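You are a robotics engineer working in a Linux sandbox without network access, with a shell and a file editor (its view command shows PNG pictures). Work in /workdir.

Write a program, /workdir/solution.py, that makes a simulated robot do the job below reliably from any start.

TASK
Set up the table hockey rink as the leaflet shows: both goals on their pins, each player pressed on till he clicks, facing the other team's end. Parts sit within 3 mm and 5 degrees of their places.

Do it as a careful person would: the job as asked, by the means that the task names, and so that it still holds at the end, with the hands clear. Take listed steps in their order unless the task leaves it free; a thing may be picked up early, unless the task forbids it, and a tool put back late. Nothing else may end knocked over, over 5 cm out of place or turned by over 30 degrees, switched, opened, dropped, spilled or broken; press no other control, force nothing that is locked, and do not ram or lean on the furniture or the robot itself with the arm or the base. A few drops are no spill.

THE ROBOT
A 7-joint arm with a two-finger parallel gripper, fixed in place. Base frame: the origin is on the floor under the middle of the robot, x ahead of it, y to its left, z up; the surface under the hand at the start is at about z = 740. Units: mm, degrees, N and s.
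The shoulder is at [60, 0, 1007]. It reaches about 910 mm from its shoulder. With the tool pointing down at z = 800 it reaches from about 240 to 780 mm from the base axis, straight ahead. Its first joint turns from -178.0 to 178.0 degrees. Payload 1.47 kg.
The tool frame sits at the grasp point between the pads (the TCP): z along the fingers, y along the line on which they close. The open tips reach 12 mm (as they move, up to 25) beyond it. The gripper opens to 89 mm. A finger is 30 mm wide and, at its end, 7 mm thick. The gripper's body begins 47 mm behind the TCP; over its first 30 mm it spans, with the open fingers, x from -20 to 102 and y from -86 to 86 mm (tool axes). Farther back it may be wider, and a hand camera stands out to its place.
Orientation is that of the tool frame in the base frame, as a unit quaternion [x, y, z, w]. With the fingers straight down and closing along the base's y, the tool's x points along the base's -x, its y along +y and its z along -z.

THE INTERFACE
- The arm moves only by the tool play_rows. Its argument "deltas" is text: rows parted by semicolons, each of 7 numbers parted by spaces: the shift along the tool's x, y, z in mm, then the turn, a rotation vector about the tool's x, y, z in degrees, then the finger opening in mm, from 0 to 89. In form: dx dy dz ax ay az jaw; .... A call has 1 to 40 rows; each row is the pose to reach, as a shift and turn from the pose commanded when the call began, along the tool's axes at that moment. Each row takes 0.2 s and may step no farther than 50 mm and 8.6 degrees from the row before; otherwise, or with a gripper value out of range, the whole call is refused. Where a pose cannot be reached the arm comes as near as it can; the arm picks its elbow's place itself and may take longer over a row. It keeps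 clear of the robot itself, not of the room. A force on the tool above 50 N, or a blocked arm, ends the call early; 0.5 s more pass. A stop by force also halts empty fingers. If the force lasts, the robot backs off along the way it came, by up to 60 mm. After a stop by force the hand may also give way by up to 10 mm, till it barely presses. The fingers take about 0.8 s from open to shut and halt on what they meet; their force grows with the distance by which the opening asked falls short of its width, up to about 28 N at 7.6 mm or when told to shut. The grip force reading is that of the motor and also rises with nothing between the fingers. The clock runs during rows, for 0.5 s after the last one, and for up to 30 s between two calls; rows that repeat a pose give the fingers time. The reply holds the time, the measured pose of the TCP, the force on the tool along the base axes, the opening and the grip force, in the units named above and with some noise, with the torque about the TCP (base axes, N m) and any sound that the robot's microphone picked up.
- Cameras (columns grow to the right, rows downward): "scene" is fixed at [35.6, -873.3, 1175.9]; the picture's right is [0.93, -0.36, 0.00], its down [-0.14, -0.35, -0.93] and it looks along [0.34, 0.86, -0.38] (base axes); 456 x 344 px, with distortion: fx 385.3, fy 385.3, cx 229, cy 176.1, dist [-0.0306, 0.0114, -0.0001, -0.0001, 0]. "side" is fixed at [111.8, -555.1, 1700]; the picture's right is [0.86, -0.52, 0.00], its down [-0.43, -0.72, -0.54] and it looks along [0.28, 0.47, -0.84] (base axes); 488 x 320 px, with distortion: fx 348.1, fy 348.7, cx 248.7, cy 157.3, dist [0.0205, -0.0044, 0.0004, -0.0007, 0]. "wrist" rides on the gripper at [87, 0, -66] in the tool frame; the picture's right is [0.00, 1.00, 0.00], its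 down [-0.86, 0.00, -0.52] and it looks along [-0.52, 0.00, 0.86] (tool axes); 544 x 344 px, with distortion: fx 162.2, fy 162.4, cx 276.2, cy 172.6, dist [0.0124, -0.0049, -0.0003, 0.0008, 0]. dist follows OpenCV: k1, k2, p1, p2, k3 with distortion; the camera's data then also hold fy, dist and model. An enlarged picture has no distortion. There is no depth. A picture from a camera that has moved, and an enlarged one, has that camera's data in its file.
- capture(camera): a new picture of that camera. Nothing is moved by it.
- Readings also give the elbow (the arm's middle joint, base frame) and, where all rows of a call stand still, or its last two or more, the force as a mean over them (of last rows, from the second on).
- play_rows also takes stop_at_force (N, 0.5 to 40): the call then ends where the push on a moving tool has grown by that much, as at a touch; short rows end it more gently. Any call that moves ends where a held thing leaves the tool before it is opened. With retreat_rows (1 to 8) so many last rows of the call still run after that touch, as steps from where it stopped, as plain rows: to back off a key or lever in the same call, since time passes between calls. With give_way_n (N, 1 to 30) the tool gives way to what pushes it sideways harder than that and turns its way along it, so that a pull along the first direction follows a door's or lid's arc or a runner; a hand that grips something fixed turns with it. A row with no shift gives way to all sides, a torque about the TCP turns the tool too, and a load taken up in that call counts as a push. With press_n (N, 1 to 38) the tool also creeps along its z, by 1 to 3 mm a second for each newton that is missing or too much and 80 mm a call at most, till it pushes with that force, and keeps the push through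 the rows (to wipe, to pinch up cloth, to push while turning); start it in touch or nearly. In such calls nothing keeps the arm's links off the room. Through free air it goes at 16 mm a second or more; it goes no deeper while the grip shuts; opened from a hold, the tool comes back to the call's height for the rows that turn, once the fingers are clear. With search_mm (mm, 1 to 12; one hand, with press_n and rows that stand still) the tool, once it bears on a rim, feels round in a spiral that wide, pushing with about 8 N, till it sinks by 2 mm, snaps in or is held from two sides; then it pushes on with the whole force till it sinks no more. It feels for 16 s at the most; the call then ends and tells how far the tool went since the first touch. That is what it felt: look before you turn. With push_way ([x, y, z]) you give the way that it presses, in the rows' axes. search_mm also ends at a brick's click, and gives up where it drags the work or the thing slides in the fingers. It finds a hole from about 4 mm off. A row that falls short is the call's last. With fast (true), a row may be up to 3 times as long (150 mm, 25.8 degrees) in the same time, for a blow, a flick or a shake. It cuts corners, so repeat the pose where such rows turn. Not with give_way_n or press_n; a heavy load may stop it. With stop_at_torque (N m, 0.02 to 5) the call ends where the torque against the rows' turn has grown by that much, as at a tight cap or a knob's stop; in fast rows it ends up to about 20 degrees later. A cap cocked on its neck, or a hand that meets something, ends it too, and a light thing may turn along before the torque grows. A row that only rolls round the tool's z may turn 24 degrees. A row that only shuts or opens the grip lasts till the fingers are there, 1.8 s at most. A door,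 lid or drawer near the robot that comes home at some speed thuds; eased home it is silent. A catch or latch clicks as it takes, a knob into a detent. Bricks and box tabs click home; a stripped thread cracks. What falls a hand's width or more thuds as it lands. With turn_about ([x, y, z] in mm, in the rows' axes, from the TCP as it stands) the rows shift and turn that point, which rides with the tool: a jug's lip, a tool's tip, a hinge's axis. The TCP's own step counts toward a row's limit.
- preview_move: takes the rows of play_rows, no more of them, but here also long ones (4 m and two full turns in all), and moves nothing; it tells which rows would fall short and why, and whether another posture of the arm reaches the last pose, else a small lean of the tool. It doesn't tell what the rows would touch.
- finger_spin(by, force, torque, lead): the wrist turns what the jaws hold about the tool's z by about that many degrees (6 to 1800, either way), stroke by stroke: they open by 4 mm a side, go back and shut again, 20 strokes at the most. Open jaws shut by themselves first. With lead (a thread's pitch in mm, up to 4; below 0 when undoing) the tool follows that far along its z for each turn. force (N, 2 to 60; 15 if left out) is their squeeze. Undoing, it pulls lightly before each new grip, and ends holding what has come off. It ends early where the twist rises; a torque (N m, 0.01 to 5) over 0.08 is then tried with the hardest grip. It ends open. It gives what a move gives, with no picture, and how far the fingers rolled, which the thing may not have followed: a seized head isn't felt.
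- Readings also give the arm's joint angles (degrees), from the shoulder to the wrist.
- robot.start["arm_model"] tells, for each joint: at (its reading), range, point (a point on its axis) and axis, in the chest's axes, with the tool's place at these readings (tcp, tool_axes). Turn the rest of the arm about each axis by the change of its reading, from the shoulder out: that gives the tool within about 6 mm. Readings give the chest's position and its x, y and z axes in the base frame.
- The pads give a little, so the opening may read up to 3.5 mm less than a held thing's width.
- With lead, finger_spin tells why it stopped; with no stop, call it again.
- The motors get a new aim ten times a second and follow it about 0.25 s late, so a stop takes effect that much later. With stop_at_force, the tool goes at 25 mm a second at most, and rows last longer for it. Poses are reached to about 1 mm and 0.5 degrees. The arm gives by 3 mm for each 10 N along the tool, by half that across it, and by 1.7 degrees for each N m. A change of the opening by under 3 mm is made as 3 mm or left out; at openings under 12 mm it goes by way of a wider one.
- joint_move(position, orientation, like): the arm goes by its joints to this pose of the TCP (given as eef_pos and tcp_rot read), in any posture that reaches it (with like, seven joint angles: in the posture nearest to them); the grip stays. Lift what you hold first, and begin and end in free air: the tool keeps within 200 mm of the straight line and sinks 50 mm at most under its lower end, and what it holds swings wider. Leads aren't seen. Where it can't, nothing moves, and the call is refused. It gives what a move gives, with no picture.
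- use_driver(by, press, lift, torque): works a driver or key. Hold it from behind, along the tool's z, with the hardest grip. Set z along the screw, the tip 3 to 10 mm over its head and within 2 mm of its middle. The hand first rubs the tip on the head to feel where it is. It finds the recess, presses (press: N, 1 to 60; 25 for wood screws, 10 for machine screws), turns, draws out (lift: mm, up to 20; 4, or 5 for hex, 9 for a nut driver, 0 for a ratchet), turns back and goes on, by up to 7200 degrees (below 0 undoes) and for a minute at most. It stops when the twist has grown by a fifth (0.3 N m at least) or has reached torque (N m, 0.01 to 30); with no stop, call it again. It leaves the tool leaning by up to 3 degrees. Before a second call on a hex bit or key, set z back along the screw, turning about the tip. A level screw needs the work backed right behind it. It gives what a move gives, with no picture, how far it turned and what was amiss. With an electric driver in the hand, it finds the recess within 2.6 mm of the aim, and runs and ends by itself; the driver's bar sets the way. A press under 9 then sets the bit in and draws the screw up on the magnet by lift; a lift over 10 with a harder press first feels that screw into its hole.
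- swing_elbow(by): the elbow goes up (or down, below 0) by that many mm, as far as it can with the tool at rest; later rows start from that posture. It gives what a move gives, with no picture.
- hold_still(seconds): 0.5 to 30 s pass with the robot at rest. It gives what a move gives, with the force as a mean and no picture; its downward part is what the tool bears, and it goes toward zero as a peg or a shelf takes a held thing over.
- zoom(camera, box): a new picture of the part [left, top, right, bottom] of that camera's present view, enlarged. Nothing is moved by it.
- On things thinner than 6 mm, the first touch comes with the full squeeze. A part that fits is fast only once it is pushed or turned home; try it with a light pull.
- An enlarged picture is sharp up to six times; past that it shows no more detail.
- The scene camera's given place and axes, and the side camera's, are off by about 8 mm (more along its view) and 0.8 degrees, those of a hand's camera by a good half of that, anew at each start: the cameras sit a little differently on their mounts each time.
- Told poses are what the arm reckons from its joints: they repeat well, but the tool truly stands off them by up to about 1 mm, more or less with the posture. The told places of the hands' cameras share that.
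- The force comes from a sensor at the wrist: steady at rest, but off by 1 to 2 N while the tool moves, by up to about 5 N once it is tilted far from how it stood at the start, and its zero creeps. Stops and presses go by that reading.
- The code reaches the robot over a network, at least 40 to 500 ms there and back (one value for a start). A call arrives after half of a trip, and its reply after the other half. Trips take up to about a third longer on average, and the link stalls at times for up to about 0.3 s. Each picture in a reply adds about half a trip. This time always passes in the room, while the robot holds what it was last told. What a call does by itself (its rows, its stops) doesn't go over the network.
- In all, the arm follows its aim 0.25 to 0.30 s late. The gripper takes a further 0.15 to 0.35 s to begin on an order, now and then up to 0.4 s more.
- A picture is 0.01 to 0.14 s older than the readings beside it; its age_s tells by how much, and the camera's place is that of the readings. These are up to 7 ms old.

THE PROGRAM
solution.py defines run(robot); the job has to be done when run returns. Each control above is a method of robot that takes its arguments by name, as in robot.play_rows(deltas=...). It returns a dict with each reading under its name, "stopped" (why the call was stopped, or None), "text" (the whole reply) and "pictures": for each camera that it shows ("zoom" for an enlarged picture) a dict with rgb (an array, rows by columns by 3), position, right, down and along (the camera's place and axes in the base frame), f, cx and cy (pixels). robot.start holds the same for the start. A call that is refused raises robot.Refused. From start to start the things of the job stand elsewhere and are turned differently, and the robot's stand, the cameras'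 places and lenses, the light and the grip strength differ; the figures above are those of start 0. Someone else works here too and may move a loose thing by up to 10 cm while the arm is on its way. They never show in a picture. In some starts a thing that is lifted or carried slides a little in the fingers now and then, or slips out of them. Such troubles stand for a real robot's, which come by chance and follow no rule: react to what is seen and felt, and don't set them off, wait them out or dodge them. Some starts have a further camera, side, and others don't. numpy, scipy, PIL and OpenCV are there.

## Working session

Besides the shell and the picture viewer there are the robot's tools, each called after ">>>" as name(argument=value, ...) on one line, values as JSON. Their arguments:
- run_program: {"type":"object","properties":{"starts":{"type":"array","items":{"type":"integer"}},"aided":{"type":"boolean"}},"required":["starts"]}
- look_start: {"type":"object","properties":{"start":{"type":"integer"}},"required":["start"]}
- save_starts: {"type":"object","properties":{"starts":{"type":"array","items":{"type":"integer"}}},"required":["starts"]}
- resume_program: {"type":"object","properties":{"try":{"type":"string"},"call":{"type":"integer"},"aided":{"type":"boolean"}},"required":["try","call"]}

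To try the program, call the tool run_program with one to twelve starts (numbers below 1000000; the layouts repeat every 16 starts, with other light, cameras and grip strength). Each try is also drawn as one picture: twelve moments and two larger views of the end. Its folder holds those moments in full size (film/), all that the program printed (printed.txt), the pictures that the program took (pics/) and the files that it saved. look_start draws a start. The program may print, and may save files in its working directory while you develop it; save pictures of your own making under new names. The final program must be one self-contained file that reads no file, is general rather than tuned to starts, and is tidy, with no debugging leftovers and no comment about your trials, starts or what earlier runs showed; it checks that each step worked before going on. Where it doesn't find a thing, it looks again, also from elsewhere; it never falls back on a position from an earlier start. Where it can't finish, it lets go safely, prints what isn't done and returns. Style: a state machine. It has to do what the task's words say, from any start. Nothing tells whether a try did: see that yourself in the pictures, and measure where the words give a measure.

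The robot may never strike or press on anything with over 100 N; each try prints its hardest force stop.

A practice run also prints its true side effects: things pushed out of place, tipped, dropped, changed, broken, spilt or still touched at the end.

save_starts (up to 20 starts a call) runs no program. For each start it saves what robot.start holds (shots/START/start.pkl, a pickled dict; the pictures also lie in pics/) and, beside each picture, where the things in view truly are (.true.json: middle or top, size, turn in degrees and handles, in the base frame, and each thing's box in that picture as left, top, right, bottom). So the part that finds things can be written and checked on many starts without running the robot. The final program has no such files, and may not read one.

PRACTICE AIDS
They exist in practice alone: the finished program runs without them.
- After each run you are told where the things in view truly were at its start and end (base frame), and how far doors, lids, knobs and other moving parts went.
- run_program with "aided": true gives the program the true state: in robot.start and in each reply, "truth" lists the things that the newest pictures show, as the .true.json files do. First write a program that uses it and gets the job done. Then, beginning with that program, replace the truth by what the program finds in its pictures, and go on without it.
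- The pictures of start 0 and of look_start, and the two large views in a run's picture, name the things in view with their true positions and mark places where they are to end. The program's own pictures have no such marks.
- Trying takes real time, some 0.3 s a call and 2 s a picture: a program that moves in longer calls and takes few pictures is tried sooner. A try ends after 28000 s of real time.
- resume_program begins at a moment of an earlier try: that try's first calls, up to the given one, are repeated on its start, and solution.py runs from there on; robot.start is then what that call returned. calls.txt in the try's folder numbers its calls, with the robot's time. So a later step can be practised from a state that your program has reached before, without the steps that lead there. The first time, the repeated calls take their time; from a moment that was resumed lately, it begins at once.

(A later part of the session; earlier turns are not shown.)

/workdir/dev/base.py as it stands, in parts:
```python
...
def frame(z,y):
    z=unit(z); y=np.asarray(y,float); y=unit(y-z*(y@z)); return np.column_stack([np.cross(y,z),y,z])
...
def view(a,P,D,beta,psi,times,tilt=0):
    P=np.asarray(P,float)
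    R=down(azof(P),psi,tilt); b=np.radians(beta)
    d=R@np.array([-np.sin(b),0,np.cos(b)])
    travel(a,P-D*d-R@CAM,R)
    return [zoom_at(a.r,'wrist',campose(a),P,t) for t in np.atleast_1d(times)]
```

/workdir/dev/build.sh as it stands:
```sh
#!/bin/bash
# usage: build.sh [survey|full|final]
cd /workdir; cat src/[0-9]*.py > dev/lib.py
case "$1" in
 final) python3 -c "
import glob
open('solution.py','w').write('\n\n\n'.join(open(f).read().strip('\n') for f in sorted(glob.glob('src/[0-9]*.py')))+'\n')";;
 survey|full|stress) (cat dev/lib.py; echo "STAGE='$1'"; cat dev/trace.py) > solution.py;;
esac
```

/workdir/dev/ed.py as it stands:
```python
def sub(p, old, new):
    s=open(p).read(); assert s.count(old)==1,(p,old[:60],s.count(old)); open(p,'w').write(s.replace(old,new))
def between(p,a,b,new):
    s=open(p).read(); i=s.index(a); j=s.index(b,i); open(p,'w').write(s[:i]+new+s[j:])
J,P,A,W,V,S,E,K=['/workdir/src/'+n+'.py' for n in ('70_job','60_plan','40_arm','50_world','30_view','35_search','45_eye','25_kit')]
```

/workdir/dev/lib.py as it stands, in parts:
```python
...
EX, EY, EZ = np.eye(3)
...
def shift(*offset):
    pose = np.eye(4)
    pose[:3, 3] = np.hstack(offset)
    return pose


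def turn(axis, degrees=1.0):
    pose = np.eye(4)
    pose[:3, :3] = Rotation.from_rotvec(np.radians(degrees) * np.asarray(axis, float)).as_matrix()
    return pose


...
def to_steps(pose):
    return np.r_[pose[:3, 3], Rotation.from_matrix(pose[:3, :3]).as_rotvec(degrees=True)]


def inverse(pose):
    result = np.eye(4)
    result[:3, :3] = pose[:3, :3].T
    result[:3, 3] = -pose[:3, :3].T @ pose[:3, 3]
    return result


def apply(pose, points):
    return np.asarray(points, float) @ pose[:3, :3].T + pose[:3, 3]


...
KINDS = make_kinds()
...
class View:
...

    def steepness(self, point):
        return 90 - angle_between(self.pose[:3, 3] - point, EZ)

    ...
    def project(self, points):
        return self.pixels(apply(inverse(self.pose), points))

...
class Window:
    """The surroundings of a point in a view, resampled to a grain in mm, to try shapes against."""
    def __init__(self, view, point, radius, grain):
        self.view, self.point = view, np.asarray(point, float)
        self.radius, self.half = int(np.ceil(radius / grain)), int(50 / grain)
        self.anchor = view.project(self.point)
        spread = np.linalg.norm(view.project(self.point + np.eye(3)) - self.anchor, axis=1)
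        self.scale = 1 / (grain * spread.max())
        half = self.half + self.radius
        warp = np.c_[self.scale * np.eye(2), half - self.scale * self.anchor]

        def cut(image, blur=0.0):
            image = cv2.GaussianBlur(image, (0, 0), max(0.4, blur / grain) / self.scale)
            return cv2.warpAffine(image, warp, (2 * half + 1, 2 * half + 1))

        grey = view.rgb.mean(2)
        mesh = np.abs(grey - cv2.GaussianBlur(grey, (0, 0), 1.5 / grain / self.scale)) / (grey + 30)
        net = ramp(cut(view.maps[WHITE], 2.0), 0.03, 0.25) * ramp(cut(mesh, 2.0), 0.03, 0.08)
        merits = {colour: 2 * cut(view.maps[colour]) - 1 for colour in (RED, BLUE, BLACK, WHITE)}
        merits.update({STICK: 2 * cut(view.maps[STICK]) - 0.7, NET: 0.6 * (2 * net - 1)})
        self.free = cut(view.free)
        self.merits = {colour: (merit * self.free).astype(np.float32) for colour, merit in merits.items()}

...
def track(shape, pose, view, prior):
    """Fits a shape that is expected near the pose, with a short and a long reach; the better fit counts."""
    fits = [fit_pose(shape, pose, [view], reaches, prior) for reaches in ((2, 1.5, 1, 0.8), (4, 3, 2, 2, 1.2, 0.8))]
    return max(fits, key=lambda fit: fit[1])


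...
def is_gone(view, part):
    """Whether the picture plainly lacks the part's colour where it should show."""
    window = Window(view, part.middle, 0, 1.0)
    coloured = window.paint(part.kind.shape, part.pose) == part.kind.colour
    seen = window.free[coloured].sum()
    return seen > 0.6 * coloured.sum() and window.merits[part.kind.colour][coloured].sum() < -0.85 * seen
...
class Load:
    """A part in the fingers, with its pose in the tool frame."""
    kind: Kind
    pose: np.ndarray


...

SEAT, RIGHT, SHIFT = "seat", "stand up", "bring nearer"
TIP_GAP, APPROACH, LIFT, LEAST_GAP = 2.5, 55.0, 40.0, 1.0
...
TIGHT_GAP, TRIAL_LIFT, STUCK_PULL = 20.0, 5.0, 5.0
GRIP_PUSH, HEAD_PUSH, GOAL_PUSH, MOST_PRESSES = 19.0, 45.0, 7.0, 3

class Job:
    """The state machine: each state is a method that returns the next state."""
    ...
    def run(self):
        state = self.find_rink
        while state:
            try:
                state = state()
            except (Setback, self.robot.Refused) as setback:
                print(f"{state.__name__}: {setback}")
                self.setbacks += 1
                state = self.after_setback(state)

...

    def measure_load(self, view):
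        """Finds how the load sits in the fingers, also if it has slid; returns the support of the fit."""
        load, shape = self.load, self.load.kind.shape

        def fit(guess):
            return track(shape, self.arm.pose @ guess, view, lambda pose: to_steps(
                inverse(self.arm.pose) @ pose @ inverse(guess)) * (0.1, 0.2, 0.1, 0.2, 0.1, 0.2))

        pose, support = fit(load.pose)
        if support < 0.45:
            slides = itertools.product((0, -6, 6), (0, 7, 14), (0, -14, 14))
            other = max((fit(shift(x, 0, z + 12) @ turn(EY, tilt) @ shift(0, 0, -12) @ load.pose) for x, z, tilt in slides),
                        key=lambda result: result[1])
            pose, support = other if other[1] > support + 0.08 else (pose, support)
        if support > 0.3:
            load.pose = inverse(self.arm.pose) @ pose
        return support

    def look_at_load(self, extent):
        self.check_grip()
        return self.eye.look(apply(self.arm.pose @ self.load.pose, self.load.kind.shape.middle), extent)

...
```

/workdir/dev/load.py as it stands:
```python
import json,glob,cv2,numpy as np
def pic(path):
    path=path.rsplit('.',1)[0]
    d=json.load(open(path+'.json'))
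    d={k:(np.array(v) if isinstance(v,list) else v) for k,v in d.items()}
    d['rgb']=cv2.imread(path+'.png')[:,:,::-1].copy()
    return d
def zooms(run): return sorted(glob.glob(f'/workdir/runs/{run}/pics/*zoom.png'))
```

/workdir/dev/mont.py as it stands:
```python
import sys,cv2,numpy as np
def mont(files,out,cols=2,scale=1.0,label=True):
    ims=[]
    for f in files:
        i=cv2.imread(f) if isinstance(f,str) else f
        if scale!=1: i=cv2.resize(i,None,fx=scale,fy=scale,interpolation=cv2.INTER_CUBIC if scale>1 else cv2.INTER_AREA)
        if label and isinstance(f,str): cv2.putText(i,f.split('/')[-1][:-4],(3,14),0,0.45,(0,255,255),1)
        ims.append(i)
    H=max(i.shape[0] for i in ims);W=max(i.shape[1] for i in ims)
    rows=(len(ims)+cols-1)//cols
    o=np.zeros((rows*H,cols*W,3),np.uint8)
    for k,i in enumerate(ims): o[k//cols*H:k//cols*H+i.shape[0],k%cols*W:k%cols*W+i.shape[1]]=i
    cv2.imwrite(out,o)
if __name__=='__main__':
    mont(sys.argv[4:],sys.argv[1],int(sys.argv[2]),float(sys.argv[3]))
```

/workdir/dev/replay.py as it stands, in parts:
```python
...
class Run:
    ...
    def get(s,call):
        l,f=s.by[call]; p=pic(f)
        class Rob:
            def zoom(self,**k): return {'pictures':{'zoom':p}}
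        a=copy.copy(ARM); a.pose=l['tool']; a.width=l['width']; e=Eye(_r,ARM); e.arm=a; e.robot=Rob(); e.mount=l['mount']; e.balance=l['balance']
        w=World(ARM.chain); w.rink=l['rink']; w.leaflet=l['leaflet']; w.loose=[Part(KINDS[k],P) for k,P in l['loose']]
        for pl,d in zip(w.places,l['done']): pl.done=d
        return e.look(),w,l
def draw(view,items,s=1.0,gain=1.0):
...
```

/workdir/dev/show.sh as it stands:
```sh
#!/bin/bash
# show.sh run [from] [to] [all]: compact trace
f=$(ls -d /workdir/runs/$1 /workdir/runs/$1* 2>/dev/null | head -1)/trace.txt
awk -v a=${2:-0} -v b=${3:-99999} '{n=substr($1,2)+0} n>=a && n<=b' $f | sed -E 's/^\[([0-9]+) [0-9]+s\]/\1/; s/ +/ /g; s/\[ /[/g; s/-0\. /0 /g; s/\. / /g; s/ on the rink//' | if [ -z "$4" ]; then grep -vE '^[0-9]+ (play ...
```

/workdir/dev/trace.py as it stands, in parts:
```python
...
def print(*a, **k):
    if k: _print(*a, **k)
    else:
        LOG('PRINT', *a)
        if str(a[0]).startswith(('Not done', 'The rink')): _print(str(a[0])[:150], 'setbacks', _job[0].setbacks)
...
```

```bash
cd /workdir && dev/show.sh 017_start9 421 450 all | cut -c1-200; dev/show.sh 017_start9 355 372 all | cut -c1-200
```

```text
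421 play_ [364.2 67.6 823.1] w 41.6 F [-0.1 -0.1 -0.5] q [16, -10, 0, 153, -10, 44, -36] 
422 look_again True [0.2 -0.4 -0.3 -0.3 0 0.1]
423 scan 3 loose []
423 == take blue skater at (35, 15) stand up tw48 lean10 op40 c0.7
424 play_ [363.8 66.6 824.2] w 41.6 F [-0.2 -0.2 -0.3] q [16, -10, 0, 154, -10, 45, -36] 
425 play_ [358.9 58.8 770.4] w 41.6 F [-0.4 0 -0.3] q [15, -1, 0, 156, -13, 33, -33] 
426 play_ [359.1 59.1 770.9] w 21.7 F [-0.4 0.4 0.5] q [15, -1, 0, 156, -13, 34, -33] 
427 play_ [358.9 58.8 775.3] w 21.7 F [-0.5 0 -0.3] q [15, -2, 0, 156, -13, 34, -33] 
427 trial lift -0.0
428 play_ [359 58.6 810.5] w 21.7 F [-0.5 0 -0.2] q [15, -9, 0, 155, -11, 42, -35] 
429 load 0.46 [-1.8 3.1 1.2 2.7 -0.9 6.7] w 21.7
429 == set_down
429 RETIRE [15.1 -9.1 -0.2 155.1 -10.8 42 -35.2]
430 play_ [473.1 80.5 1040.1] w 21.7 F [-0.1 -0.1 -0.2] q [15, -11, -4, 116, 0, 75, -47] 
431 joint [471.8 80.9 1040.6] w 21.7 F [0 0 -0.4] q [11, -12, 0, 117, 0, 74, 4] 
432 play_ [471.8 80.9 1040.6] w 21.7 F [-0.1 -0.1 -0.4] q [11, -12, 0, 117, 0, 74, 4] 
432 PRINT set_down: there is no free way
432 SETBACK in set_down there is no free way
432 == recover
433 play_ [472 80.7 1070.9] w 21.7 F [-0.3 -0.1 -0.3] q [11, -12, 0, 112, 0, 79, 4] 
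434 load 0.6 [1.1 0.3 -0.9 1.8 0.2 0.1] w 21.7
434 == set_down
435 play_ [649.1 288.3 883.8] w 21.3 F [0.4 0.3 -0.2] q [13, 35, -3, 102, 92, 61, -140] 
436 play_ [666.4 325.9 856.8] w 21.3 F [0.2 -0.1 -0.2] q [10, 52, 0, 83, 89, 75, -142] 
437 fit fit_rink [-0.5 -3.4 0 0 0 0 ] 0.37
437 LOCATE
438 play_ [655.2 313.9 861.1] w 21.3 F [0 -0.1 -0.2] q [12, 45, -2, 91, 88, 69, -141] 
439 play_ [522.2 143.6 956.4] w 21.3 F [0 -0.2 -0.3] q [48, -9, -30, 133, -8, 37, 5] 
440 fit fit_rink [-0.4 0 0 0 0 0 ] 0.68
441 play_ [645.4 300.5 865.1] w 21.3 F [0.4 0.2 0 ] q [17, 38, -6, 99, 88, 62, -139] 
442 play_ [666.6 326.4 857.1] w 21.3 F [0.2 0 -0.1] q [11, 52, -1, 83, 89, 76, -142] 
443 load 0.47 [-1.5 0.3 2.4 -0.8 0.5 0.5] w 21.3
444 play_ [665.8 324.2 849.5] w 21.3 F [0 0 -0.2] q [11, 53, -2, 83, 89, 76, -142] 
445 play_ [665.9 325.1 830.6] w 21.3 F [0.1 -0.1 -0.3] q [11, 55, -1, 82, 89, 75, -144] 
446 play_ [666.2 324.6 823 ] w 21.3 F [0.3 0.1 0.7] q [10, 56, -1, 81, 89, 75, -144] TOUCH 
447 play_ [666.2 324.6 823 ] w 39.5 F [0.1 -0.1 0.1] q [10, 56, -1, 81, 89, 75, -144] 
448 play_ [665.9 281 832.3] w 39.5 F [-0.1 -0.1 -0.1] q [7, 54, -2, 84, 87, 79, -145] 
448 == choose
448 == approach blue skater at (85, -50) seat tw-18 lean0 op42 c0.0
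449 play_ [667.8 343.2 884.9] w 42.8 F [-0.2 -0.3 -0.1] q [45, 60, -38, 47, 33, 81, 6] 
450 look_again True [-1.6 -0.2 0 -0.1 0 -1.7]
355 look_again True [-1.6 0.2 -1.6 -0.8 0 0.6]
356 scan 4 loose []
356 == take red skater at (85, 98) stand up tw55 lean20 op40 c0.0
357 play_ [524.4 -184.4 822.8] w 39.1 F [0 0.6 -0.3] q [15, 30, -35, 107, 2, 61, -51] 
358 play_ [507.9 -193.4 771.9] w 39.1 F [0 0.4 -0.4] q [13, 34, -33, 111, 4, 53, -52] 
359 play_ [508 -193.5 771.2] w 22.4 F [0 0.4 -0.3] q [13, 34, -33, 111, 4, 53, -52] 
360 play_ [507.8 -193.4 776.5] w 22.4 F [0 0.4 -0.4] q [13, 33, -33, 111, 3, 53, -52] 
360 trial lift -0.1
361 play_ [508.2 -193.9 811.4] w 22.4 F [-0.2 0.3 -0.4] q [14, 29, -34, 110, 1, 58, -51] 
362 load 0.1 [0 0 0 0 0 0.] w 22.4
362 == set_down
363 play_ [513.6 188.5 858.5] w 22.4 F [-0.1 0.2 -0.7] q [52, 48, -11, 83, -39, 100, 141] 
364 fit fit_rink [0.6 0.7 0 0 0 -0.1] 0.3
365 load 0.23 [0 0 0 0 0 0.] w 22.4
366 play_ [514.1 188 848 ] w 22.4 F [-0.2 0.3 -0.2] q [52, 49, -11, 83, -39, 100, 142] 
367 play_ [513.3 188.7 831.3] w 22.4 F [-0.8 0 2 ] q [52, 51, -11, 83, -38, 98, 143] TOUCH 
368 play_ [513.3 188.7 831.3] w 40.1 F [-0.1 0.2 0 ] q [52, 51, -11, 83, -38, 98, 143] 
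369 play_ [512 230.6 848.2] w 40.1 F [-0.4 0.2 0 ] q [54, 55, -11, 72, -37, 105, 140] 
369 == choose
369 == approach red skater at (85, 98) seat tw-3 lean0 op42 c0.0
370 play_ [513.4 169.4 884.1] w 42.8 F [-0.2 0.4 -0.2] q [29, 8, -8, 121, 2, 50, 2] 
371 look_again False [0 0 0 0 0 0.]
372 play_ [463.4 150.1 896.7] w 88.7 F [-0.4 0.3 0 ] q [28, -12, -8, 149, -4, 25, 3] 
```

```bash
cd /workdir/dev && cat > t1.py <<'EOF'
from replay import *
r=Run('017_start9'); ims=[]
for c in (355,362,365,371):
    v,w,l=r.get(c)
    items=[(KINDS[l['load'][0]].shape,l['tool']@l['load'][1])] if l['load'] else [(p.kind.shape,p.pose) for p in w.loose if p.kind.name=='red skater']
    ims.append(draw(v,items,gain=1.5))
cv2.imwrite('/workdir/v/a.png',np.vstack([np.hstack(ims[:2]),np.hstack(ims[2:])]))
EOF
python3 t1.py
```

```text
(no output)
```

View /workdir/v/a.png

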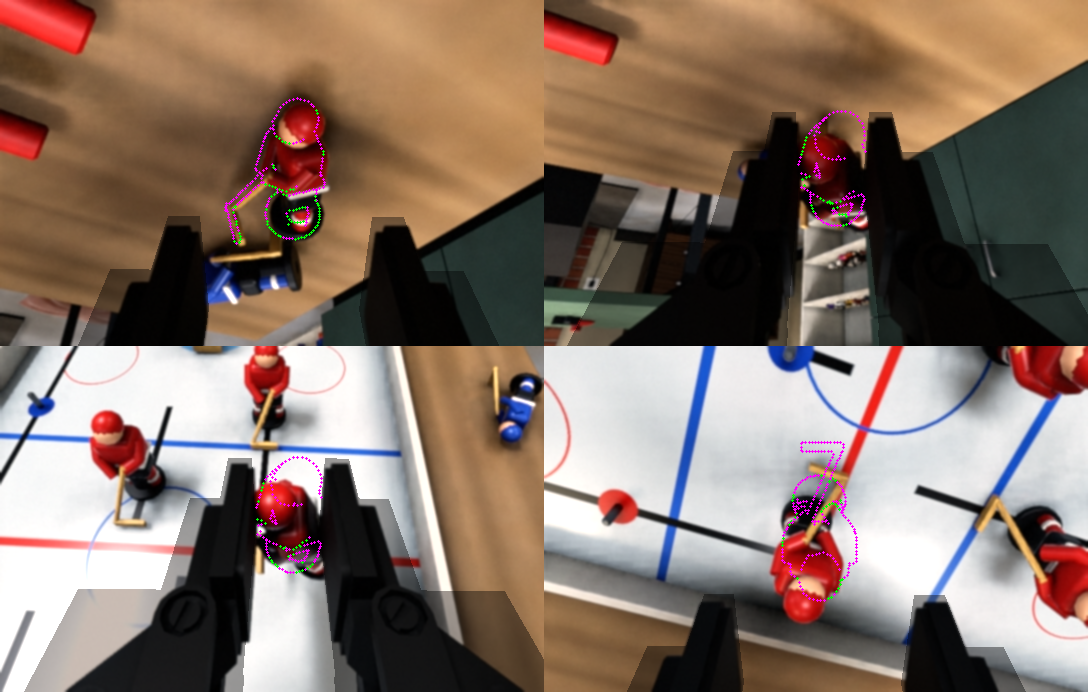

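```bash
cd /workdir/dev && python3 - <<'EOF'
from ed import *
sub(V,'''    def steepness(self, point):''','''    def shows(self, point):
        pixel = self.project(point)
        return apply(inverse(self.pose), point)[2] > 20 and np.all((pixel > 0) & (pixel < self.size))

    def steepness(self, point):''')
sub(S,"self.scale = 1 / (grain * spread.max())","self.scale = np.clip(1 / (grain * spread.max()), 0.03, 30)")
sub(S,'''    window = Window(view, part.middle, 0, 1.0)
''','''    if not view.shows(part.middle):
        return False
    window = Window(view, part.middle, 0, 1.0)
''')
sub(J,"except (Setback, self.robot.Refused) as setback:","except (Setback, self.robot.Refused, ValueError, cv2.error) as setback:")
EOF
./build.sh full; grep -hE '\] load ' ../runs/017*/trace.txt | awk '{print $4}' | sort -n | awk '{a[NR]=$1} END{print NR, a[1], a[int(NR*0.01)], a[int(NR*0.03)], a[int(NR*0.1)], a[int(NR*0.5)]}'; grep -E '\] load ' ../runs/017*/trace.txt | sed -E 's/.*017_start([0-9]+).trace.txt:\[([0-9]+) [0-9]+s\] load/\1 \2/; s/[][]/ /g' | awk '{m=0; for(i=4;i<=6;i++) if($i*$i>16) m=1; for(i=7;i<=9;i++) if($i*$i>100) m=1; if ($3<0.33||m) print}' | tr -s ' '
```

```text
585 0.1 0.18 0.29 0.4 0.64
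33 194 0.32 13.1 -1.7 -10.8 0.2 3.7 -1.1 w 21.1
33 256 0.55 0.8 -4.8 -0.5 -3.8 0.8 -13.7 w 23.6
34 73 0.59 -0.5 0.3 5.5 -0.4 -1.5 0.5 w 38.0
34 408 0.23 0. 0. -0. 0. 0. 0. w 22.4
35 126 0.18 0. 0. -0. 0. 0. 0. w 21.1
35 129 0.36 2.3 5.2 0.4 7.6 -4.6 3.8 w 21.1
36 186 0.27 0. 0. 0. 0. 0. 0. w 20.6
36 189 0.52 4.1 2.5 -1.8 5. -1.4 0.7 w 20.6
36 370 0.41 -0.6 -4.1 -0.4 -9.1 1.3 -9.1 w 22.8
37 258 0.15 -0. -0. 0. 0. 0. 0. w 22.9
37 261 0.32 0.4 -0.6 -5.7 0.5 10.3 -4.8 w 22.3
37 363 0.52 0.7 -3.5 0.3 -2.2 -1.1 -13.1 w 23.5
37 383 0.27 0. 0. -0. 0. 0. 0. w 23.5
37 388 0.49 -0.1 -3.8 0.2 -3.6 -0.2 -13.1 w 23.5
37 564 0.29 -0. 0. 0. 0. 0. 0. w 21.2
38 254 0.27 0. 0. 0. 0. 0. 0. w 21.3
38 298 0.31 2.3 -2.2 -5.6 -2.3 1.6 -8.3 w 22.4
38 367 0.3 -1.6 -1. -1.5 -2.1 0.3 -7.3 w 22.4
39 166 0.24 0. 0. 0. 0. 0. 0. w 20.9
39 172 0.59 -1.7 5. 1.1 6.6 -1. 10.2 w 20.9
39 388 0.3 0.9 -0.3 0.9 -0.6 -1. -0.9 w 21.2
40 136 0.56 -4.9 -1.2 -0.5 2.1 0.2 -8.1 w 29.7
42 301 0.17 0. -0. -0. 0. 0. 0. w 22.9
42 306 0.38 -6.4 -2.7 5.3 -0.6 9.4 0.9 w 22.9
42 441 0.28 -0. 0. 0. 0. 0. 0. w 21.2
43 302 0.41 -5.3 -3.9 3. -9.7 -0.7 -4.6 w 21.7
44 77 0.47 -3.5 -0.1 5.3 1.2 7.5 0.9 w 66.0
44 313 0.27 0. -0. -0. 0. 0. 0. w 22.1
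44 378 0.27 -0. -0. 0. 0. 0. 0. w 22.3
9 74 0.5 -1.8 1.4 5.8 -0.3 -1.8 0.1 w 38.0
9 78 0.65 5. -0. 1.6 0.6 1.1 -0.3 w 38.0
9 164 0.27 -0. 0. 0. 0. 0. 0. w 20.7
9 168 0.24 -0. 0. 0. 0. 0. 0. w 20.7
9 297 0.16 -0. 0. 0. 0. 0. 0. w 22.8
9 302 0.31 6.1 -2. -9.5 -2.4 5. -9.3 w 22.8
9 362 0.1 -0. 0. 0. 0. 0. 0. w 22.4
9 365 0.23 -0. 0. 0. 0. 0. 0. w 22.4
9 555 0.34 -2.5 4.2 1.8 2.4 -1.4 8.6 w 21.3
```

```bash
cd /workdir && for f in runs/017*/trace.txt; do echo -n "$(basename $(dirname $f)) "; grep -E '== take|PRINT.*set$' $f | sed -E 's/.*PRINT.*/|/; s/.*rink (seat|stand up|bring nearer).*/\1/; s/stand up/U/; s/bring nearer/N/; s/seat/s/' | tr -d '\n'; echo; done; cd dev; cat > t1.py <<'EOF'
from replay import *
ims=[]
for s,c in ((33,194),(35,126),(37,258),(37,261),(42,301),(42,306),(9,297),(9,302),(38,298),(43,302),(9,164),(9,168)):
    r=Run(f'017_start{s}'); v,w,l=r.get(c)
    ks=sorted(r.by); l2=r.by[ks[ks.index(c)+1]][0]
    ld=l2['load'] or l['load']
    im=draw(v,[(KINDS[ld[0]].shape,l['tool']@ld[1])],gain=1.8,s=1.3)[90:400,215:495].copy()
    cv2.putText(im,f'{s}:{c}',(3,15),0,0.5,(0,255,255)); ims.append(im)
cv2.imwrite('/workdir/v/a.png',np.vstack([np.hstack(ims[i:i+4]) for i in (0,4,8)]))
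EOF
python3 t1.py
```

```text
017_start33 s|Ns|Us|Us|Us|Us|Us|Us|Us|Us|
017_start34 s|Ns|Us|Us|Us|NUs|Us|Us|Us|Us|
017_start35 Ns|s|Us|Us|Us|Us|Us|Us|Us|Us|
017_start36 s|Ns|Us|Us|Us|Us|Us|Us|Us|Us|
017_start37 s|Ns|Us|Us|Us|Us|UUs|Us|Us|Us|
017_start38 s|Ns|Uss|NUs|Us|Us|Us|Us|Us|Us|
017_start39 s|s|Us|NUs|Us|Us|Us|Us|Us|Us|
017_start40 Ns|Ns|NUs|
017_start42 Ns|s|Us|Us|Us|Us|Us|Us|NUs|Us|
017_start43 s|Ns|Us|Us|Us|Us|UUs|Us|Uss|NUs|
017_start44 s|ss|Uss|Us|Us|Us|Us|Us|Us|Us|
017_start9 s|Ns|Us|Us|Us|Us|Us|Us|Us|Us|
```

View /workdir/v/a.png

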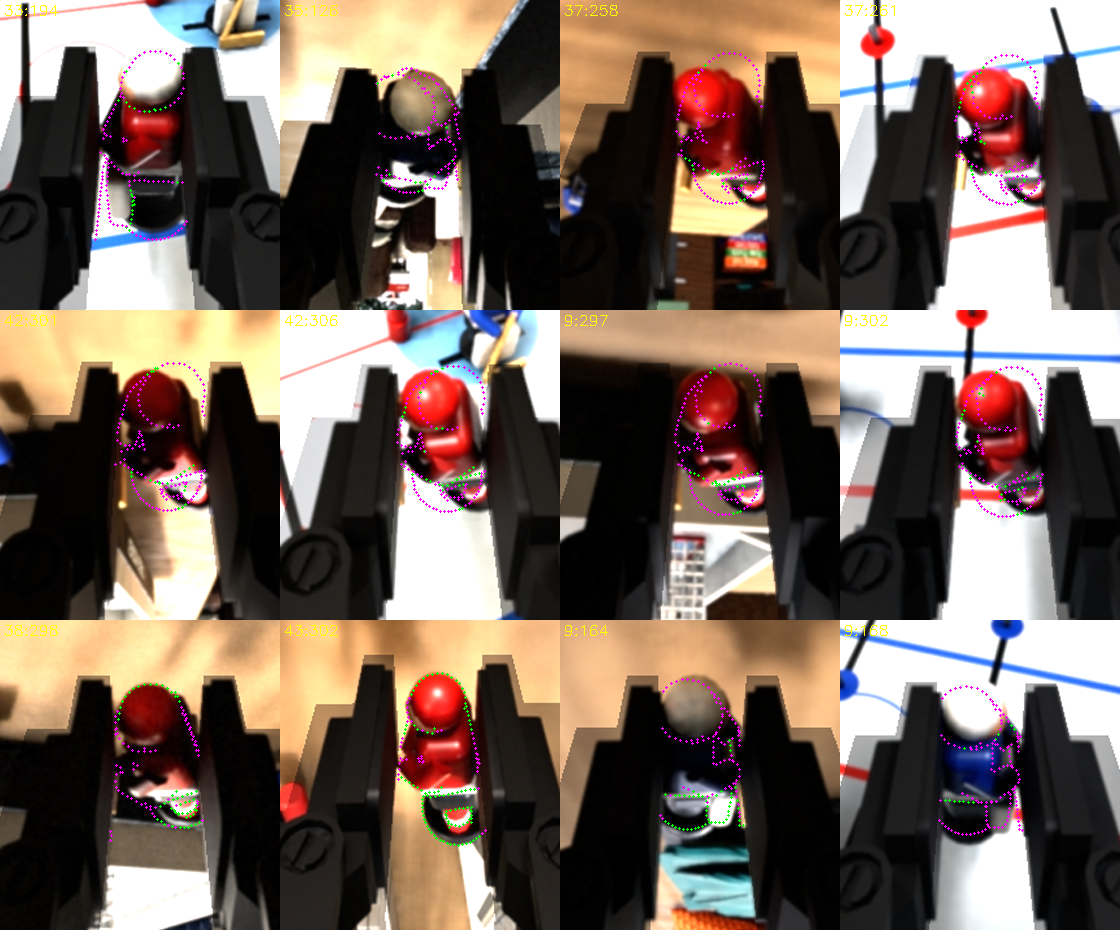

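```bash
cd /workdir/dev && cat > t4.py <<'EOF'
from replay import *
import re,time
from multiprocessing import Pool
def one(d):
    r=Run(os.path.basename(d)); out=[]
    for m in re.finditer(r'\[(\d+) \d+s\] load ([\d.]+) \[(.*?)\]',open(d+'/trace.txt').read()):
        if float(m[2])>0.4: continue
        v,w,l=r.get(int(m[1])); shape=KINDS[l['load'][0]].shape; L=l['load'][1]; T=l['tool']
        def fit(guess): return track(shape,T@guess,v,lambda pose: to_steps(inverse(T)@pose@inverse(guess))*(0.1,0.2,0.1,0.2,0.1,0.2))
        t=time.time()
        res={k:fit(shift(k[0],0,k[1]+12)@turn(EY,k[2])@turn(EZ,k[3])@shift(0,0,-12)@L) for k in itertools.product((0,-6,6),(0,7),(0,-14,14),(0,-12,12))}
        b=max(res,key=lambda k:res[k][1]); b2=max([k for k in res if k[:3]==(0,0,0)],key=lambda k:res[k][1])
        print(d[-7:],m[1],l['load'][0],'was',m[2],'plain %.2f'%res[0,0,0,0][1],'spin',b2[3],'%.2f'%res[b2][1],'all',b,'%.2f'%res[b][1],to_steps(shift(0,0,-12)@inverse(T)@res[b][0]@inverse(L)@shift(0,0,12)).round(),'%.1fs'%(time.time()-t),flush=True)
if __name__=='__main__':
    Pool(2).map(one,[f'/workdir/runs/017_start{s}' for s in (9,37,42,35,38,33)])
EOF
python3 t4.py
```

```text
start37 126 blue goalie was 0.35 plain 0.35 spin 0 0.35 all (6, 0, 0, 0) 0.35 [ 0.  1.  0.  2. -1. -1.] 8.7s
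_start9 119 red goalie was 0.4 plain 0.40 spin 0 0.40 all (-6, 7, 14, 0) 0.41 [-0. -1.  0. -1.  1. -1.] 9.1s
start37 154 blue goalie was 0.36 plain 0.36 spin 0 0.36 all (-6, 7, 14, 0) 0.39 [-3. -0.  4.  0.  2.  1.] 8.1s
_start9 164 blue goalie was 0.27 plain 0.27 spin 0 0.27 all (0, 0, 0, 0) 0.27 [ 1.  0. -1.  1. -1. -0.] 8.2s
start37 165 blue goalie was 0.35 plain 0.35 spin 0 0.35 all (0, 7, 0, 0) 0.39 [-0. -0.  1. -0.  0. -0.] 7.5s
_start9 168 blue goalie was 0.24 plain 0.24 spin 0 0.24 all (6, 0, 0, 0) 0.27 [ 8.  2. -5.  0. -5.  1.] 7.7s
start37 258 red skater was 0.15 plain 0.15 spin -12 0.25 all (-6, 0, 0, -12) 0.28 [ -0.  -1.  -4.  -4.   2. -15.] 8.6s
_start9 297 red skater was 0.16 plain 0.16 spin -12 0.31 all (0, 0, 0, -12) 0.31 [ -2.  -1.  -0.  -1.   1. -14.] 8.7s
start37 261 red skater was 0.32 plain 0.32 spin -12 0.38 all (-6, 0, 0, -12) 0.38 [ -4.  -1.   1.  -4.   0. -14.] 8.7s
_start9 302 red skater was 0.31 plain 0.31 spin 0 0.31 all (0, 7, 0, 12) 0.43 [-4. -3.  5. -2. 11.  4.] 8.6s
start37 320 red skater was 0.4 plain 0.40 spin 0 0.40 all (-6, 0, 0, 0) 0.40 [-0. -0. -1. -2.  2. -5.] 8.1s
_start9 362 red skater was 0.1 plain 0.10 spin -12 0.18 all (-6, 0, 0, -12) 0.25 [ -5.  -1.  -4.  -3.   4. -16.] 7.9s
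start37 383 red skater was 0.27 plain 0.27 spin -12 0.55 all (-6, 7, 0, -12) 0.55 [ -1.  -3.   1.  -4.  -1. -14.] 8.3s
_start9 365 red skater was 0.23 plain 0.13 spin 12 0.20 all (-6, 0, 0, -12) 0.31 [ -5.  -1.  -3.  -5.   3. -15.] 8.4s
start37 452 blue skater was 0.37 plain 0.37 spin 0 0.37 all (-6, 7, 0, 12) 0.38 [-3.  3.  3. -1. -2.  9.] 8.5s
_start9 555 blue skater was 0.34 plain 0.34 spin 12 0.37 all (0, 0, 0, 12) 0.37 [-4.  4.  3.  1. -2.  9.] 8.4s
start37 564 blue skater was 0.29 plain 0.29 spin 12 0.30 all (-6, 7, 0, 0) 0.32 [-1.  2.  1.  2.  0.  4.] 8.1s
start42 123 red goalie was 0.38 plain 0.38 spin 0 0.38 all (-6, 0, 0, 0) 0.39 [-2. -0.  2. -1. -2. -1.] 8.1s
start35 126 blue goalie was 0.18 plain 0.18 spin 0 0.18 all (0, 0, -14, 0) 0.19 [  0.   2.   3.  -1. -24.  -2.] 7.3s
start42 174 blue goalie was 0.4 plain 0.40 spin 0 0.40 all (0, 0, 0, 0) 0.40 [ 1.  3.  0.  2. -2.  1.] 7.4s
start35 129 blue goalie was 0.36 plain 0.36 spin 0 0.36 all (0, 0, 0, 0) 0.36 [ 1.  4.  0.  8. -5.  4.] 7.2s
start42 179 blue goalie was 0.37 plain 0.37 spin 0 0.37 all (0, 0, 0, 0) 0.37 [ 1. -0.  0.  4. -1. -1.] 7.2s
start35 356 red skater was 0.37 plain 0.37 spin 0 0.37 all (0, 0, 0, 0) 0.37 [-1. -1.  0. -7.  1. -8.] 7.1s
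start42 301 red skater was 0.17 plain 0.17 spin -12 0.23 all (6, 0, 0, -12) 0.23 [  2.  -1.  -4.  -2.   2. -14.] 7.3s
start35 445 blue skater was 0.39 plain 0.39 spin 12 0.40 all (0, 7, -14, 0) 0.40 [-0.  1.  0. -0.  1.  3.] 7.2s
start42 306 red skater was 0.38 plain 0.30 spin -12 0.40 all (0, 0, 14, 12) 0.43 [-4. -3.  5. -3. 10.  3.] 7.1s
start38 156 blue goalie was 0.4 plain 0.40 spin 0 0.40 all (-6, 7, 0, 0) 0.40 [-2. -0.  2. -0.  1.  0.] 6.8s
start42 374 red skater was 0.39 plain 0.39 spin 0 0.39 all (0, 0, 0, 0) 0.39 [-0.  2.  0. -2.  1. -0.] 7.0s
start38 162 blue goalie was 0.4 plain 0.40 spin 0 0.40 all (-6, 7, 0, 0) 0.40 [-1. -0.  2. -0. -0.  0.] 7.6s
start42 441 blue skater was 0.28 plain 0.28 spin 0 0.28 all (-6, 7, 0, 0) 0.29 [-2.  2.  1.  1.  1.  3.] 7.9s
start38 254 red goalie was 0.27 plain 0.27 spin 0 0.27 all (-6, 0, 0, 0) 0.27 [ 0.  0. -1. -1.  1. -2.] 8.7s
start33 145 blue goalie was 0.36 plain 0.36 spin 0 0.36 all (-6, 7, 14, 0) 0.36 [-3. -0.  3. -1.  3.  0.] 8.7s
start38 257 red goalie was 0.37 plain 0.37 spin 0 0.37 all (-6, 0, 0, 12) 0.38 [ 0. -1.  1. -4. -0.  1.] 8.6s
start33 194 red goalie was 0.32 plain 0.24 spin 0 0.24 all (6, 0, 0, 0) 0.32 [ 14.  -2. -11.   0.   4.  -1.] 8.7s
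start38 298 red skater was 0.31 plain 0.31 spin 0 0.31 all (0, 0, 0, 0) 0.31 [ 3. -2. -6. -2.  2. -8.] 8.1s
start33 323 red skater was 0.38 plain 0.38 spin -12 0.40 all (0, 0, 0, -12) 0.40 [-1.  1.  2.  2. -3. -4.] 8.1s
start38 303 red skater was 0.37 plain 0.37 spin 0 0.37 all (6, 7, 14, 12) 0.42 [-7. -2. 12.  1.  8. 13.] 7.9s
start33 329 red skater was 0.38 plain 0.38 spin 0 0.38 all (6, 0, 0, 0) 0.39 [ 1.  0.  1. -3. -0. -1.] 8.0s
start38 367 red skater was 0.3 plain 0.30 spin 0 0.30 all (-6, 7, 0, -12) 0.33 [ -3.  -2.   0.  -5.   0. -13.] 7.6s
start33 401 red skater was 0.37 plain 0.37 spin 0 0.37 all (6, 0, -14, -12) 0.42 [-0.  0. -0.  3.  0. -8.] 7.5s
start38 373 red skater was 0.34 plain 0.34 spin 0 0.34 all (0, 0, 0, 0) 0.34 [ 0. -2.  1. -6.  1. -3.] 3.8s
start38 434 red skater was 0.37 plain 0.37 spin 0 0.37 all (6, 0, 0, 0) 0.37 [ 1.  0.  1. -2. -1. -3.] 3.0s
start38 438 red skater was 0.38 plain 0.38 spin 12 0.40 all (0, 0, 0, 12) 0.40 [-0. -1.  1. -5. -1.  2.] 3.0s
```

```bash
cd /workdir/dev && python3 - <<'EOF'
from ed import *
between(J,"    def measure_load(","    def look_at_load(",'''    def measure_load(self, view):
        """Finds how the load sits in the fingers, also if it has turned or slid there."""
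        load, tool = self.load, self.arm.pose

        def fit(guess):
            pose, support = track(load.kind.shape, tool @ guess, view, lambda other: to_steps(
                inverse(tool) @ other @ inverse(guess)) * (0.1, 0.2, 0.1, 0.2, 0.1, 0.2))
            return support, guess, inverse(tool) @ pose

        best = fit(load.pose)
        for changes in (SPINS, SLIDES):
            if best[0] < 0.45:
                other = max((fit(change @ best[1]) for change in changes), key=lambda result: result[0])
                best = other if other[0] > best[0] + 0.08 else best
        if best[0] > 0.25:
            load.pose = best[2]
        return best[0]

''')
sub(J,'''GRIP_PUSH, HEAD_PUSH''','''SPINS = [turn(EZ, angle) for angle in (-12, 12)]
SLIDES = [shift(x, 0, z + 12) @ turn(EY, tilt) @ shift(0, 0, -12)
          for x, z, tilt in itertools.product((0, -6, 6), (0, 7, 14), (0, -14, 14))]
GRIP_PUSH, HEAD_PUSH''')
EOF
./build.sh full; cd ..; for s in 38 43 44; do echo "--- $s"; grep -E '== (take|set_down|recover)|fit inspect|aim \[|PRINT|TOUCH' runs/017_start$s/trace.txt | awk '/== take.*seat/{if(prev)print buf "\n" $0; prev=1; buf=""} /PRINT.*set$/{prev=0} /take.*(stand|nearer)/{prev=0} {buf=buf "\n" $0}' | cut -c1-170; done
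```

```text
--- 38

[145 293s] == take blue goalie at (158, -0) on the rink seat tw-8 lean0 op42 c1.0
[156 312s] fit aim [ 0.2 -0.2  0.   0.   0.   0. ] 0.47
[156 312s] aim [-0.2  0.1  0.  -0.  -0.   0. ] held [ 0.9  0.7 21.5  0.1  0.3 -0.2]
[159 320s]     play_ [504.3 245.5 842.9] w 24.5 F [-0.8 -0.1  0.5] q [23, 16, 6, 118, -2, 45, 75] TOUCH 
[162 324s] fit aim [ 0.2 -0.2  0.   0.   0.   0. ] 0.49
[162 324s] aim [-0.2  0.1  0.  -0.  -0.   0. ] held [ 1.   0.7 22.3  0.5 -0.8 -0.7]
[164 331s]     play_ [504.7 245.9 843.3] w 24.5 F [-0.5 -0.1  0.3] q [23, 16, 6, 119, -2, 45, 75] TOUCH 
[167 335s] fit aim [ 0.2 -0.   0.   0.   0.   0. ] 0.52
[167 335s] aim [-0.2 -0.1  0.  -0.  -0.   0. ] held [-0.   0.4 23.3  0.2  0.4 -0.1]
[169 343s]     play_ [503.4 246.1 830.8] w 24.5 F [-0.2  0.   0.7] q [23, 17, 6, 120, -2, 42, 75] TOUCH 
[181 362s] fit inspect [ 1.5  0.4 -0.6  0.1 -0.1  3.4] 0.57
[185 370s] == take blue goalie at (158, -0) on the rink seat tw110 lean0 op42 c0.0
--- 43

[482 872s] == take blue skater at (-85, -98) on the rink seat tw168 lean0 op42 c0.0
[493 890s] fit aim [ 1.  -0.7 -0.  -0.   0.  -0.1] 0.71
[493 890s] aim [-0.8  0.5  0.   0.  -0.  -0.1] held [ 0.6 -0.9 22.8  0.   0.2 -0.1]
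[495 895s]     play_ [408.9  14.5 832.1] w 24.5 F [-0.7  0.   1.1] q [11, -10, -9, 153, -2, 37, -86] TOUCH 
[507 911s] fit inspect [-0.6 -0.   1.1 -0.1 -0.3  4.8] 0.87
[511 914s] == take blue skater at (-85, -98) on the rink seat tw92 lean0 op42 c0.0
--- 44

[68 130s] == take goal at (-180, 0) on the rink seat tw-4 lean0 op89 c0.0
[79 150s] fit aim [ 0.  -0.4 -0.   0.  -0.   0. ] 0.72
[79 150s] aim [ 0.  -0.5 -0.   0.  -0.   0. ] held [ 0.3  0.9 22.6  0.7 -1.3 -0.5]
[81 155s]     play_ [474.  217.8 835.6] w 66.0 F [-0.2 -0.9  1.3] q [29, 10, -4, 129, 12, 40, 105] TOUCH 
[84 158s] fit aim [ 0.2 -0.1 -0.   0.  -0.   0. ] 0.72
[84 158s] aim [ 0.2 -0.3 -0.   0.  -0.   0. ] held [ 0.3  0.  24.3 -1.2  0.9  0.8]
[86 162s]     play_ [472.3 218.5 834.7] w 66.0 F [-0.1 -0.4  1.2] q [30, 9, -4, 130, 12, 38, 107] TOUCH 
[89 166s] fit aim [ 0.1 -0.2 -0.   0.  -0.   0. ] 0.71
[89 166s] aim [ 0.1 -0.3 -0.   0.  -0.   0. ] held [ 0.3  0.2 22.3 -0.4 -0.8  0.1]
[91 170s]     play_ [472.4 218.  834.5] w 66.0 F [-0.4 -0.8  1.7] q [30, 9, -4, 131, 12, 38, 107] TOUCH 
[94 174s] fit aim [-0.2 -0.3  0.  -0.   0.   0. ] 0.73
[94 174s] aim [-0.2 -0.4  0.  -0.   0.   0. ] held [-0.3 -0.6 23.7  0.1  1.   0. ]
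[96 178s]     play_ [473.7 221.1 834.3] w 66.0 F [-0.2 -0.6  1.3] q [30, 10, -4, 130, 10, 39, 109] TOUCH 
[99 181s] fit aim [-0.  -0.4 -0.   0.  -0.   0. ] 0.72
[99 181s] aim [-0.  -0.5 -0.   0.  -0.   0. ] held [ 0.9  0.4 23.2 -0.2 -0.2 -0. ]
[101 185s]     play_ [475.2 219.8 834.1] w 66.0 F [ 0.2 -0.5  0.8] q [30, 10, -4, 130, 11, 38, 108] TOUCH 
[104 189s] fit aim [ 0.1 -0.3 -0.   0.  -0.   0. ] 0.71
[104 189s] aim [ 0.1 -0.3 -0.   0.  -0.   0. ] held [ 0.5  0.8 23.2 -0.2 -2.  -0.1]
[106 193s]     play_ [471.  219.5 834.9] w 66.0 F [ 0.1 -0.7  1.6] q [29, 8, -3, 132, 13, 37, 106] TOUCH 
[107 194s] == set_down
[117 215s]     play_ [386.1  -8.5 825.5] w 66.0 F [ 0.  -0.2  1.2] q [14, -7, -14, 149, -7, 47, -20] TOUCH 
[122 222s] == take goal at (-180, 0) on the rink seat tw27 lean0 op89 c0.0

[168 327s] == take blue goalie at (158, -0) on the rink seat tw166 lean0 op42 c0.0
[179 345s] fit aim [ 0.1  0.3  0.   0.  -0.  -0. ] 0.9
[179 345s] aim [-0.1 -0.3  0.  -0.   0.  -0. ] held [-0.5 -0.1 22.2 -0.4 -0.3  0. ]
[181 351s]     play_ [ 468.  -135.5  830.8] w 24.4 F [ 0.  -0.5  1.3] q [-4, 5, -14, 136, 1, 38, -108] TOUCH 
[193 369s] fit inspect [-0.  -0.1  0.2  0.1 -0.3  3.9] 0.84
[197 372s] == take blue goalie at (158, -0) on the rink seat tw111 lean0 op42 c0.0
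```

```bash
cd /workdir && dev/show.sh 017_start44 66 145 | grep -vE 'fit aim' | cut -c1-170; cd dev; cat > t1.py <<'EOF'
from replay import *
ims=[]
r=Run('017_start44'); ks=sorted(r.by)
for c in (74,77,79,84):
    v,w,l=r.get(c); l2=r.by[ks[ks.index(c)+1]][0]; ld=l2['load'] or l['load']
    print(c,to_steps(turn(EX,180)@ld[1]))
    im=draw(v,[(KINDS[ld[0]].shape,l['tool']@ld[1])],gain=1.3)
    cv2.putText(im,f'{c}',(3,15),0,0.5,(0,255,255)); ims.append(im)
cv2.imwrite('/workdir/v/a.png',np.vstack([np.hstack(ims[i:i+2]) for i in (0,2)]))
EOF
python3 t1.py
```

```text
67 look_again True [0.2 -0.5 0.1 0 0 0 ]
68 scan 9 loose []
68 == take goal at (-180, 0) seat tw-4 lean0 op89 c0.0
72 trial lift -0.1
74 load 0.92 [1.3 1 -0.8 0 -1 0.1] w 66.0
74 == carry_to_pins
76 fit fit_rink [-0.1 -0.3 0 0 0 -0.1] 0.57
77 load 0.47 [-3.5 -0.1 5.3 1.2 7.5 0.9] w 66.0
77 == seat
79 load 0.54 [-0.8 0.1 0.9 0.7 1.5 0.4] w 66.0
79 aim [0 -0.5 0 0 0 0 ] held [0.3 0.9 22.6 0.7 -1.3 -0.5]
81 play_ [474 217.8 835.6] w 66.0 F [-0.2 -0.9 1.3] q [29, 10, -4, 129, 12, 40, 105] TOUCH 
84 load 0.49 [1.4 -0.6 -1.5 -1.2 -1.1 -0.7] w 66.0
84 aim [0.2 -0.3 0 0 0 0 ] held [0.3 0 24.3 -1.2 0.9 0.8]
86 play_ [472.3 218.5 834.7] w 66.0 F [-0.1 -0.4 1.2] q [30, 9, -4, 130, 12, 38, 107] TOUCH 
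89 load 0.55 [-0.1 -0.5 0.4 -0.5 0.5 -0.5] w 66.0
89 aim [0.1 -0.3 0 0 0 0 ] held [0.3 0.2 22.3 -0.4 -0.8 0.1]
91 play_ [472.4 218 834.5] w 66.0 F [-0.4 -0.8 1.7] q [30, 9, -4, 131, 12, 38, 107] TOUCH 
94 load 0.52 [0.1 0.4 -0.8 0.1 -0.8 0.1] w 66.0
94 aim [-0.2 -0.4 0 0 0 0 ] held [-0.3 -0.6 23.7 0.1 1 0 ]
96 play_ [473.7 221.1 834.3] w 66.0 F [-0.2 -0.6 1.3] q [30, 10, -4, 130, 10, 39, 109] TOUCH 
99 load 0.54 [0.6 0 0.3 -0.1 -0.1 0.1] w 66.0
99 aim [0 -0.5 0 0 0 0 ] held [0.9 0.4 23.2 -0.2 -0.2 0 ]
101 play_ [475.2 219.8 834.1] w 66.0 F [0.2 -0.5 0.8] q [30, 10, -4, 130, 11, 38, 108] TOUCH 
104 load 0.48 [-1.1 -0.7 0.2 -0.4 2.2 0 ] w 66.0
104 aim [0.1 -0.3 0 0 0 0 ] held [0.5 0.8 23.2 -0.2 -2 -0.1]
106 play_ [471 219.5 834.9] w 66.0 F [0.1 -0.7 1.6] q [29, 8, -3, 132, 13, 37, 106] TOUCH 
107 == set_down
113 fit fit_rink [-0.3 0 0 0 0 -0.1] 0.78
114 load 0.6 [-2.1 0.3 -0.4 -0.6 1 -0.9] w 66.0
117 play_ [386.1 -8.5 825.5] w 66.0 F [0 -0.2 1.2] q [14, -7, -14, 149, -7, 47, -20] TOUCH 
119 == choose
119 == approach goal at (-180, 0) seat tw28 lean0 op89 c0.0
121 look_again True [1.1 -1.1 0 -0.2 0.1 -0.8]
122 scan 9 loose []
122 == take goal at (-180, 0) seat tw27 lean0 op89 c0.0
126 trial lift -0.3
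128 load 0.87 [1.3 0.8 -0.1 0 -0.6 -0.6] w 66.0
128 == carry_to_pins
130 fit fit_rink [-0.2 -0.3 0 0 0 -0.1] 0.58
131 load 0.62 [0.6 -0.4 0.4 0.4 -0.9 0.3] w 66.0
131 == seat
133 load 0.77 [-0.5 0 -0.6 0.1 0.8 0 ] w 66.0
133 aim [-0.1 -0.4 0 0 0 0.1] held [0.6 0.5 23.8 0 -0.7 0.1]
135 play_ [473.6 222.9 817.4] w 66.0 F [0.4 -0.5 1.3] q [21, 13, 8, 127, -4, 40, 123] TOUCH 
135 == press_in_grip
143 == inspect
144 fit inspect [0.1 0.1 -0.5 0 0 -0.3] 0.6
144 PRINT goal at (-180, 0): set
144 == choose
144 == approach blue goalie at (158, -0) stand up tw139 lean20 op36 c0.0
74 [ 20.5  -1.  -41.4  -0.    1.2  -0.1]
77 [ 22.2  -0.4 -43.7   1.2  -6.3  -1. ]
79 [ 22.5  -0.1 -44.    1.9  -7.8  -1.4]
84 [ 23.1  -0.2 -42.9   0.7  -6.7  -0.7]
```

View /workdir/v/a.png

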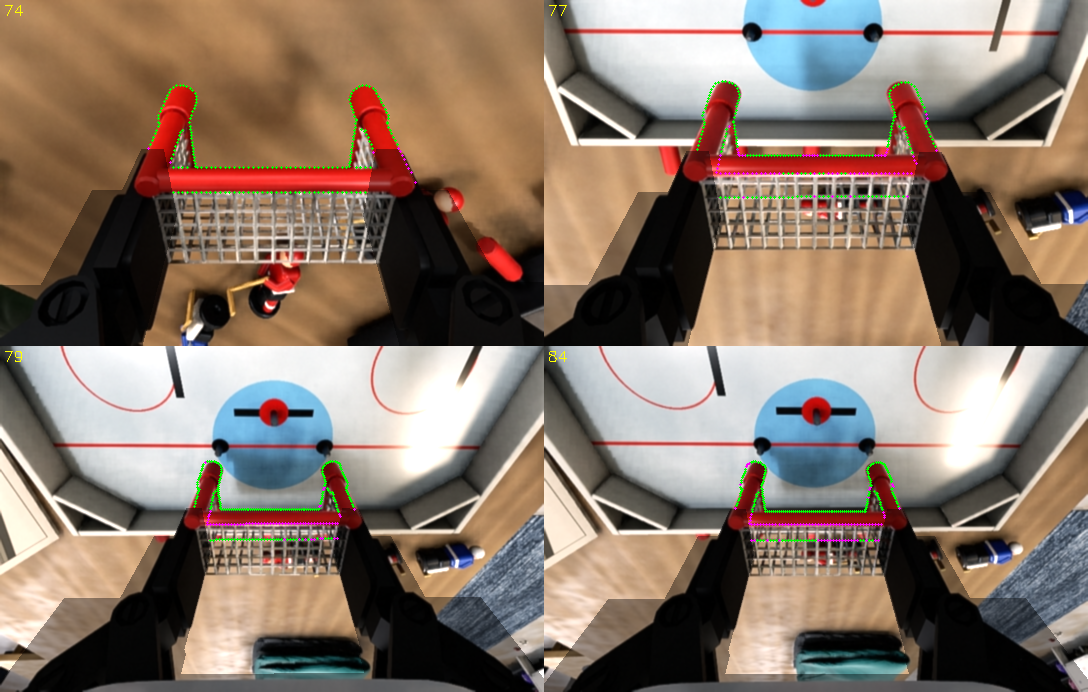

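```bash
cd /workdir/dev && python3 - <<'EOF'
from ed import *
sub(W,'''    """A part in the fingers, with its pose in the tool frame."""
    kind: Kind
    pose: np.ndarray
''','''    """A part in the fingers, with its pose in the tool frame and the best support that a fit of it had."""
    kind: Kind
    pose: np.ndarray
    support: float = 0.0
''')
sub(J,"if best[0] < 0.45:","if best[0] < max(0.45, load.support - 0.2):")
sub(J,'''            load.pose = best[2]
        return best[0]
''','''            load.pose, load.support = best[2], max(load.support, best[0])
        return best[0]
''')
EOF
./build.sh full; cat > t1.py <<'EOF'
from replay import *
import time
r=Run('017_start44'); 
j=Job.__new__(Job); j.arm=copy.copy(ARM); j.load=None
for c in (74,77,79,84,128,131,133):
    v,w,l=r.get(c); j.arm.pose=l['tool']
    if c in(74,128): j.load=Load(KINDS['goal'],l['load'][1])
    t=time.time(); s=j.measure_load(v); print(c,round(s,2),to_steps(turn(EX,180)@j.load.pose),round(time.time()-t,1))
EOF
python3 t1.py
```

```text
74 0.92 [ 20.5  -1.  -41.4  -0.    1.2  -0.1] 0.1
77 0.66 [ 19.6  -0.1 -47.8   0.    3.3   0.1] 1.6
79 0.84 [ 19.6   0.  -47.3   0.1   3.3  -0. ] 0.1
84 0.71 [ 20.1  -0.1 -46.8   0.3   2.6  -0. ] 1.6
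128 0.87 [ 20.7  -0.7 -42.4  -0.2   0.7   0.6] 0.1
131 0.62 [ 20.6  -0.1 -43.2   0.2   1.7   0.3] 1.6
133 0.77 [ 20.8  -0.  -42.3   0.3   0.9   0.3] 0.1
```

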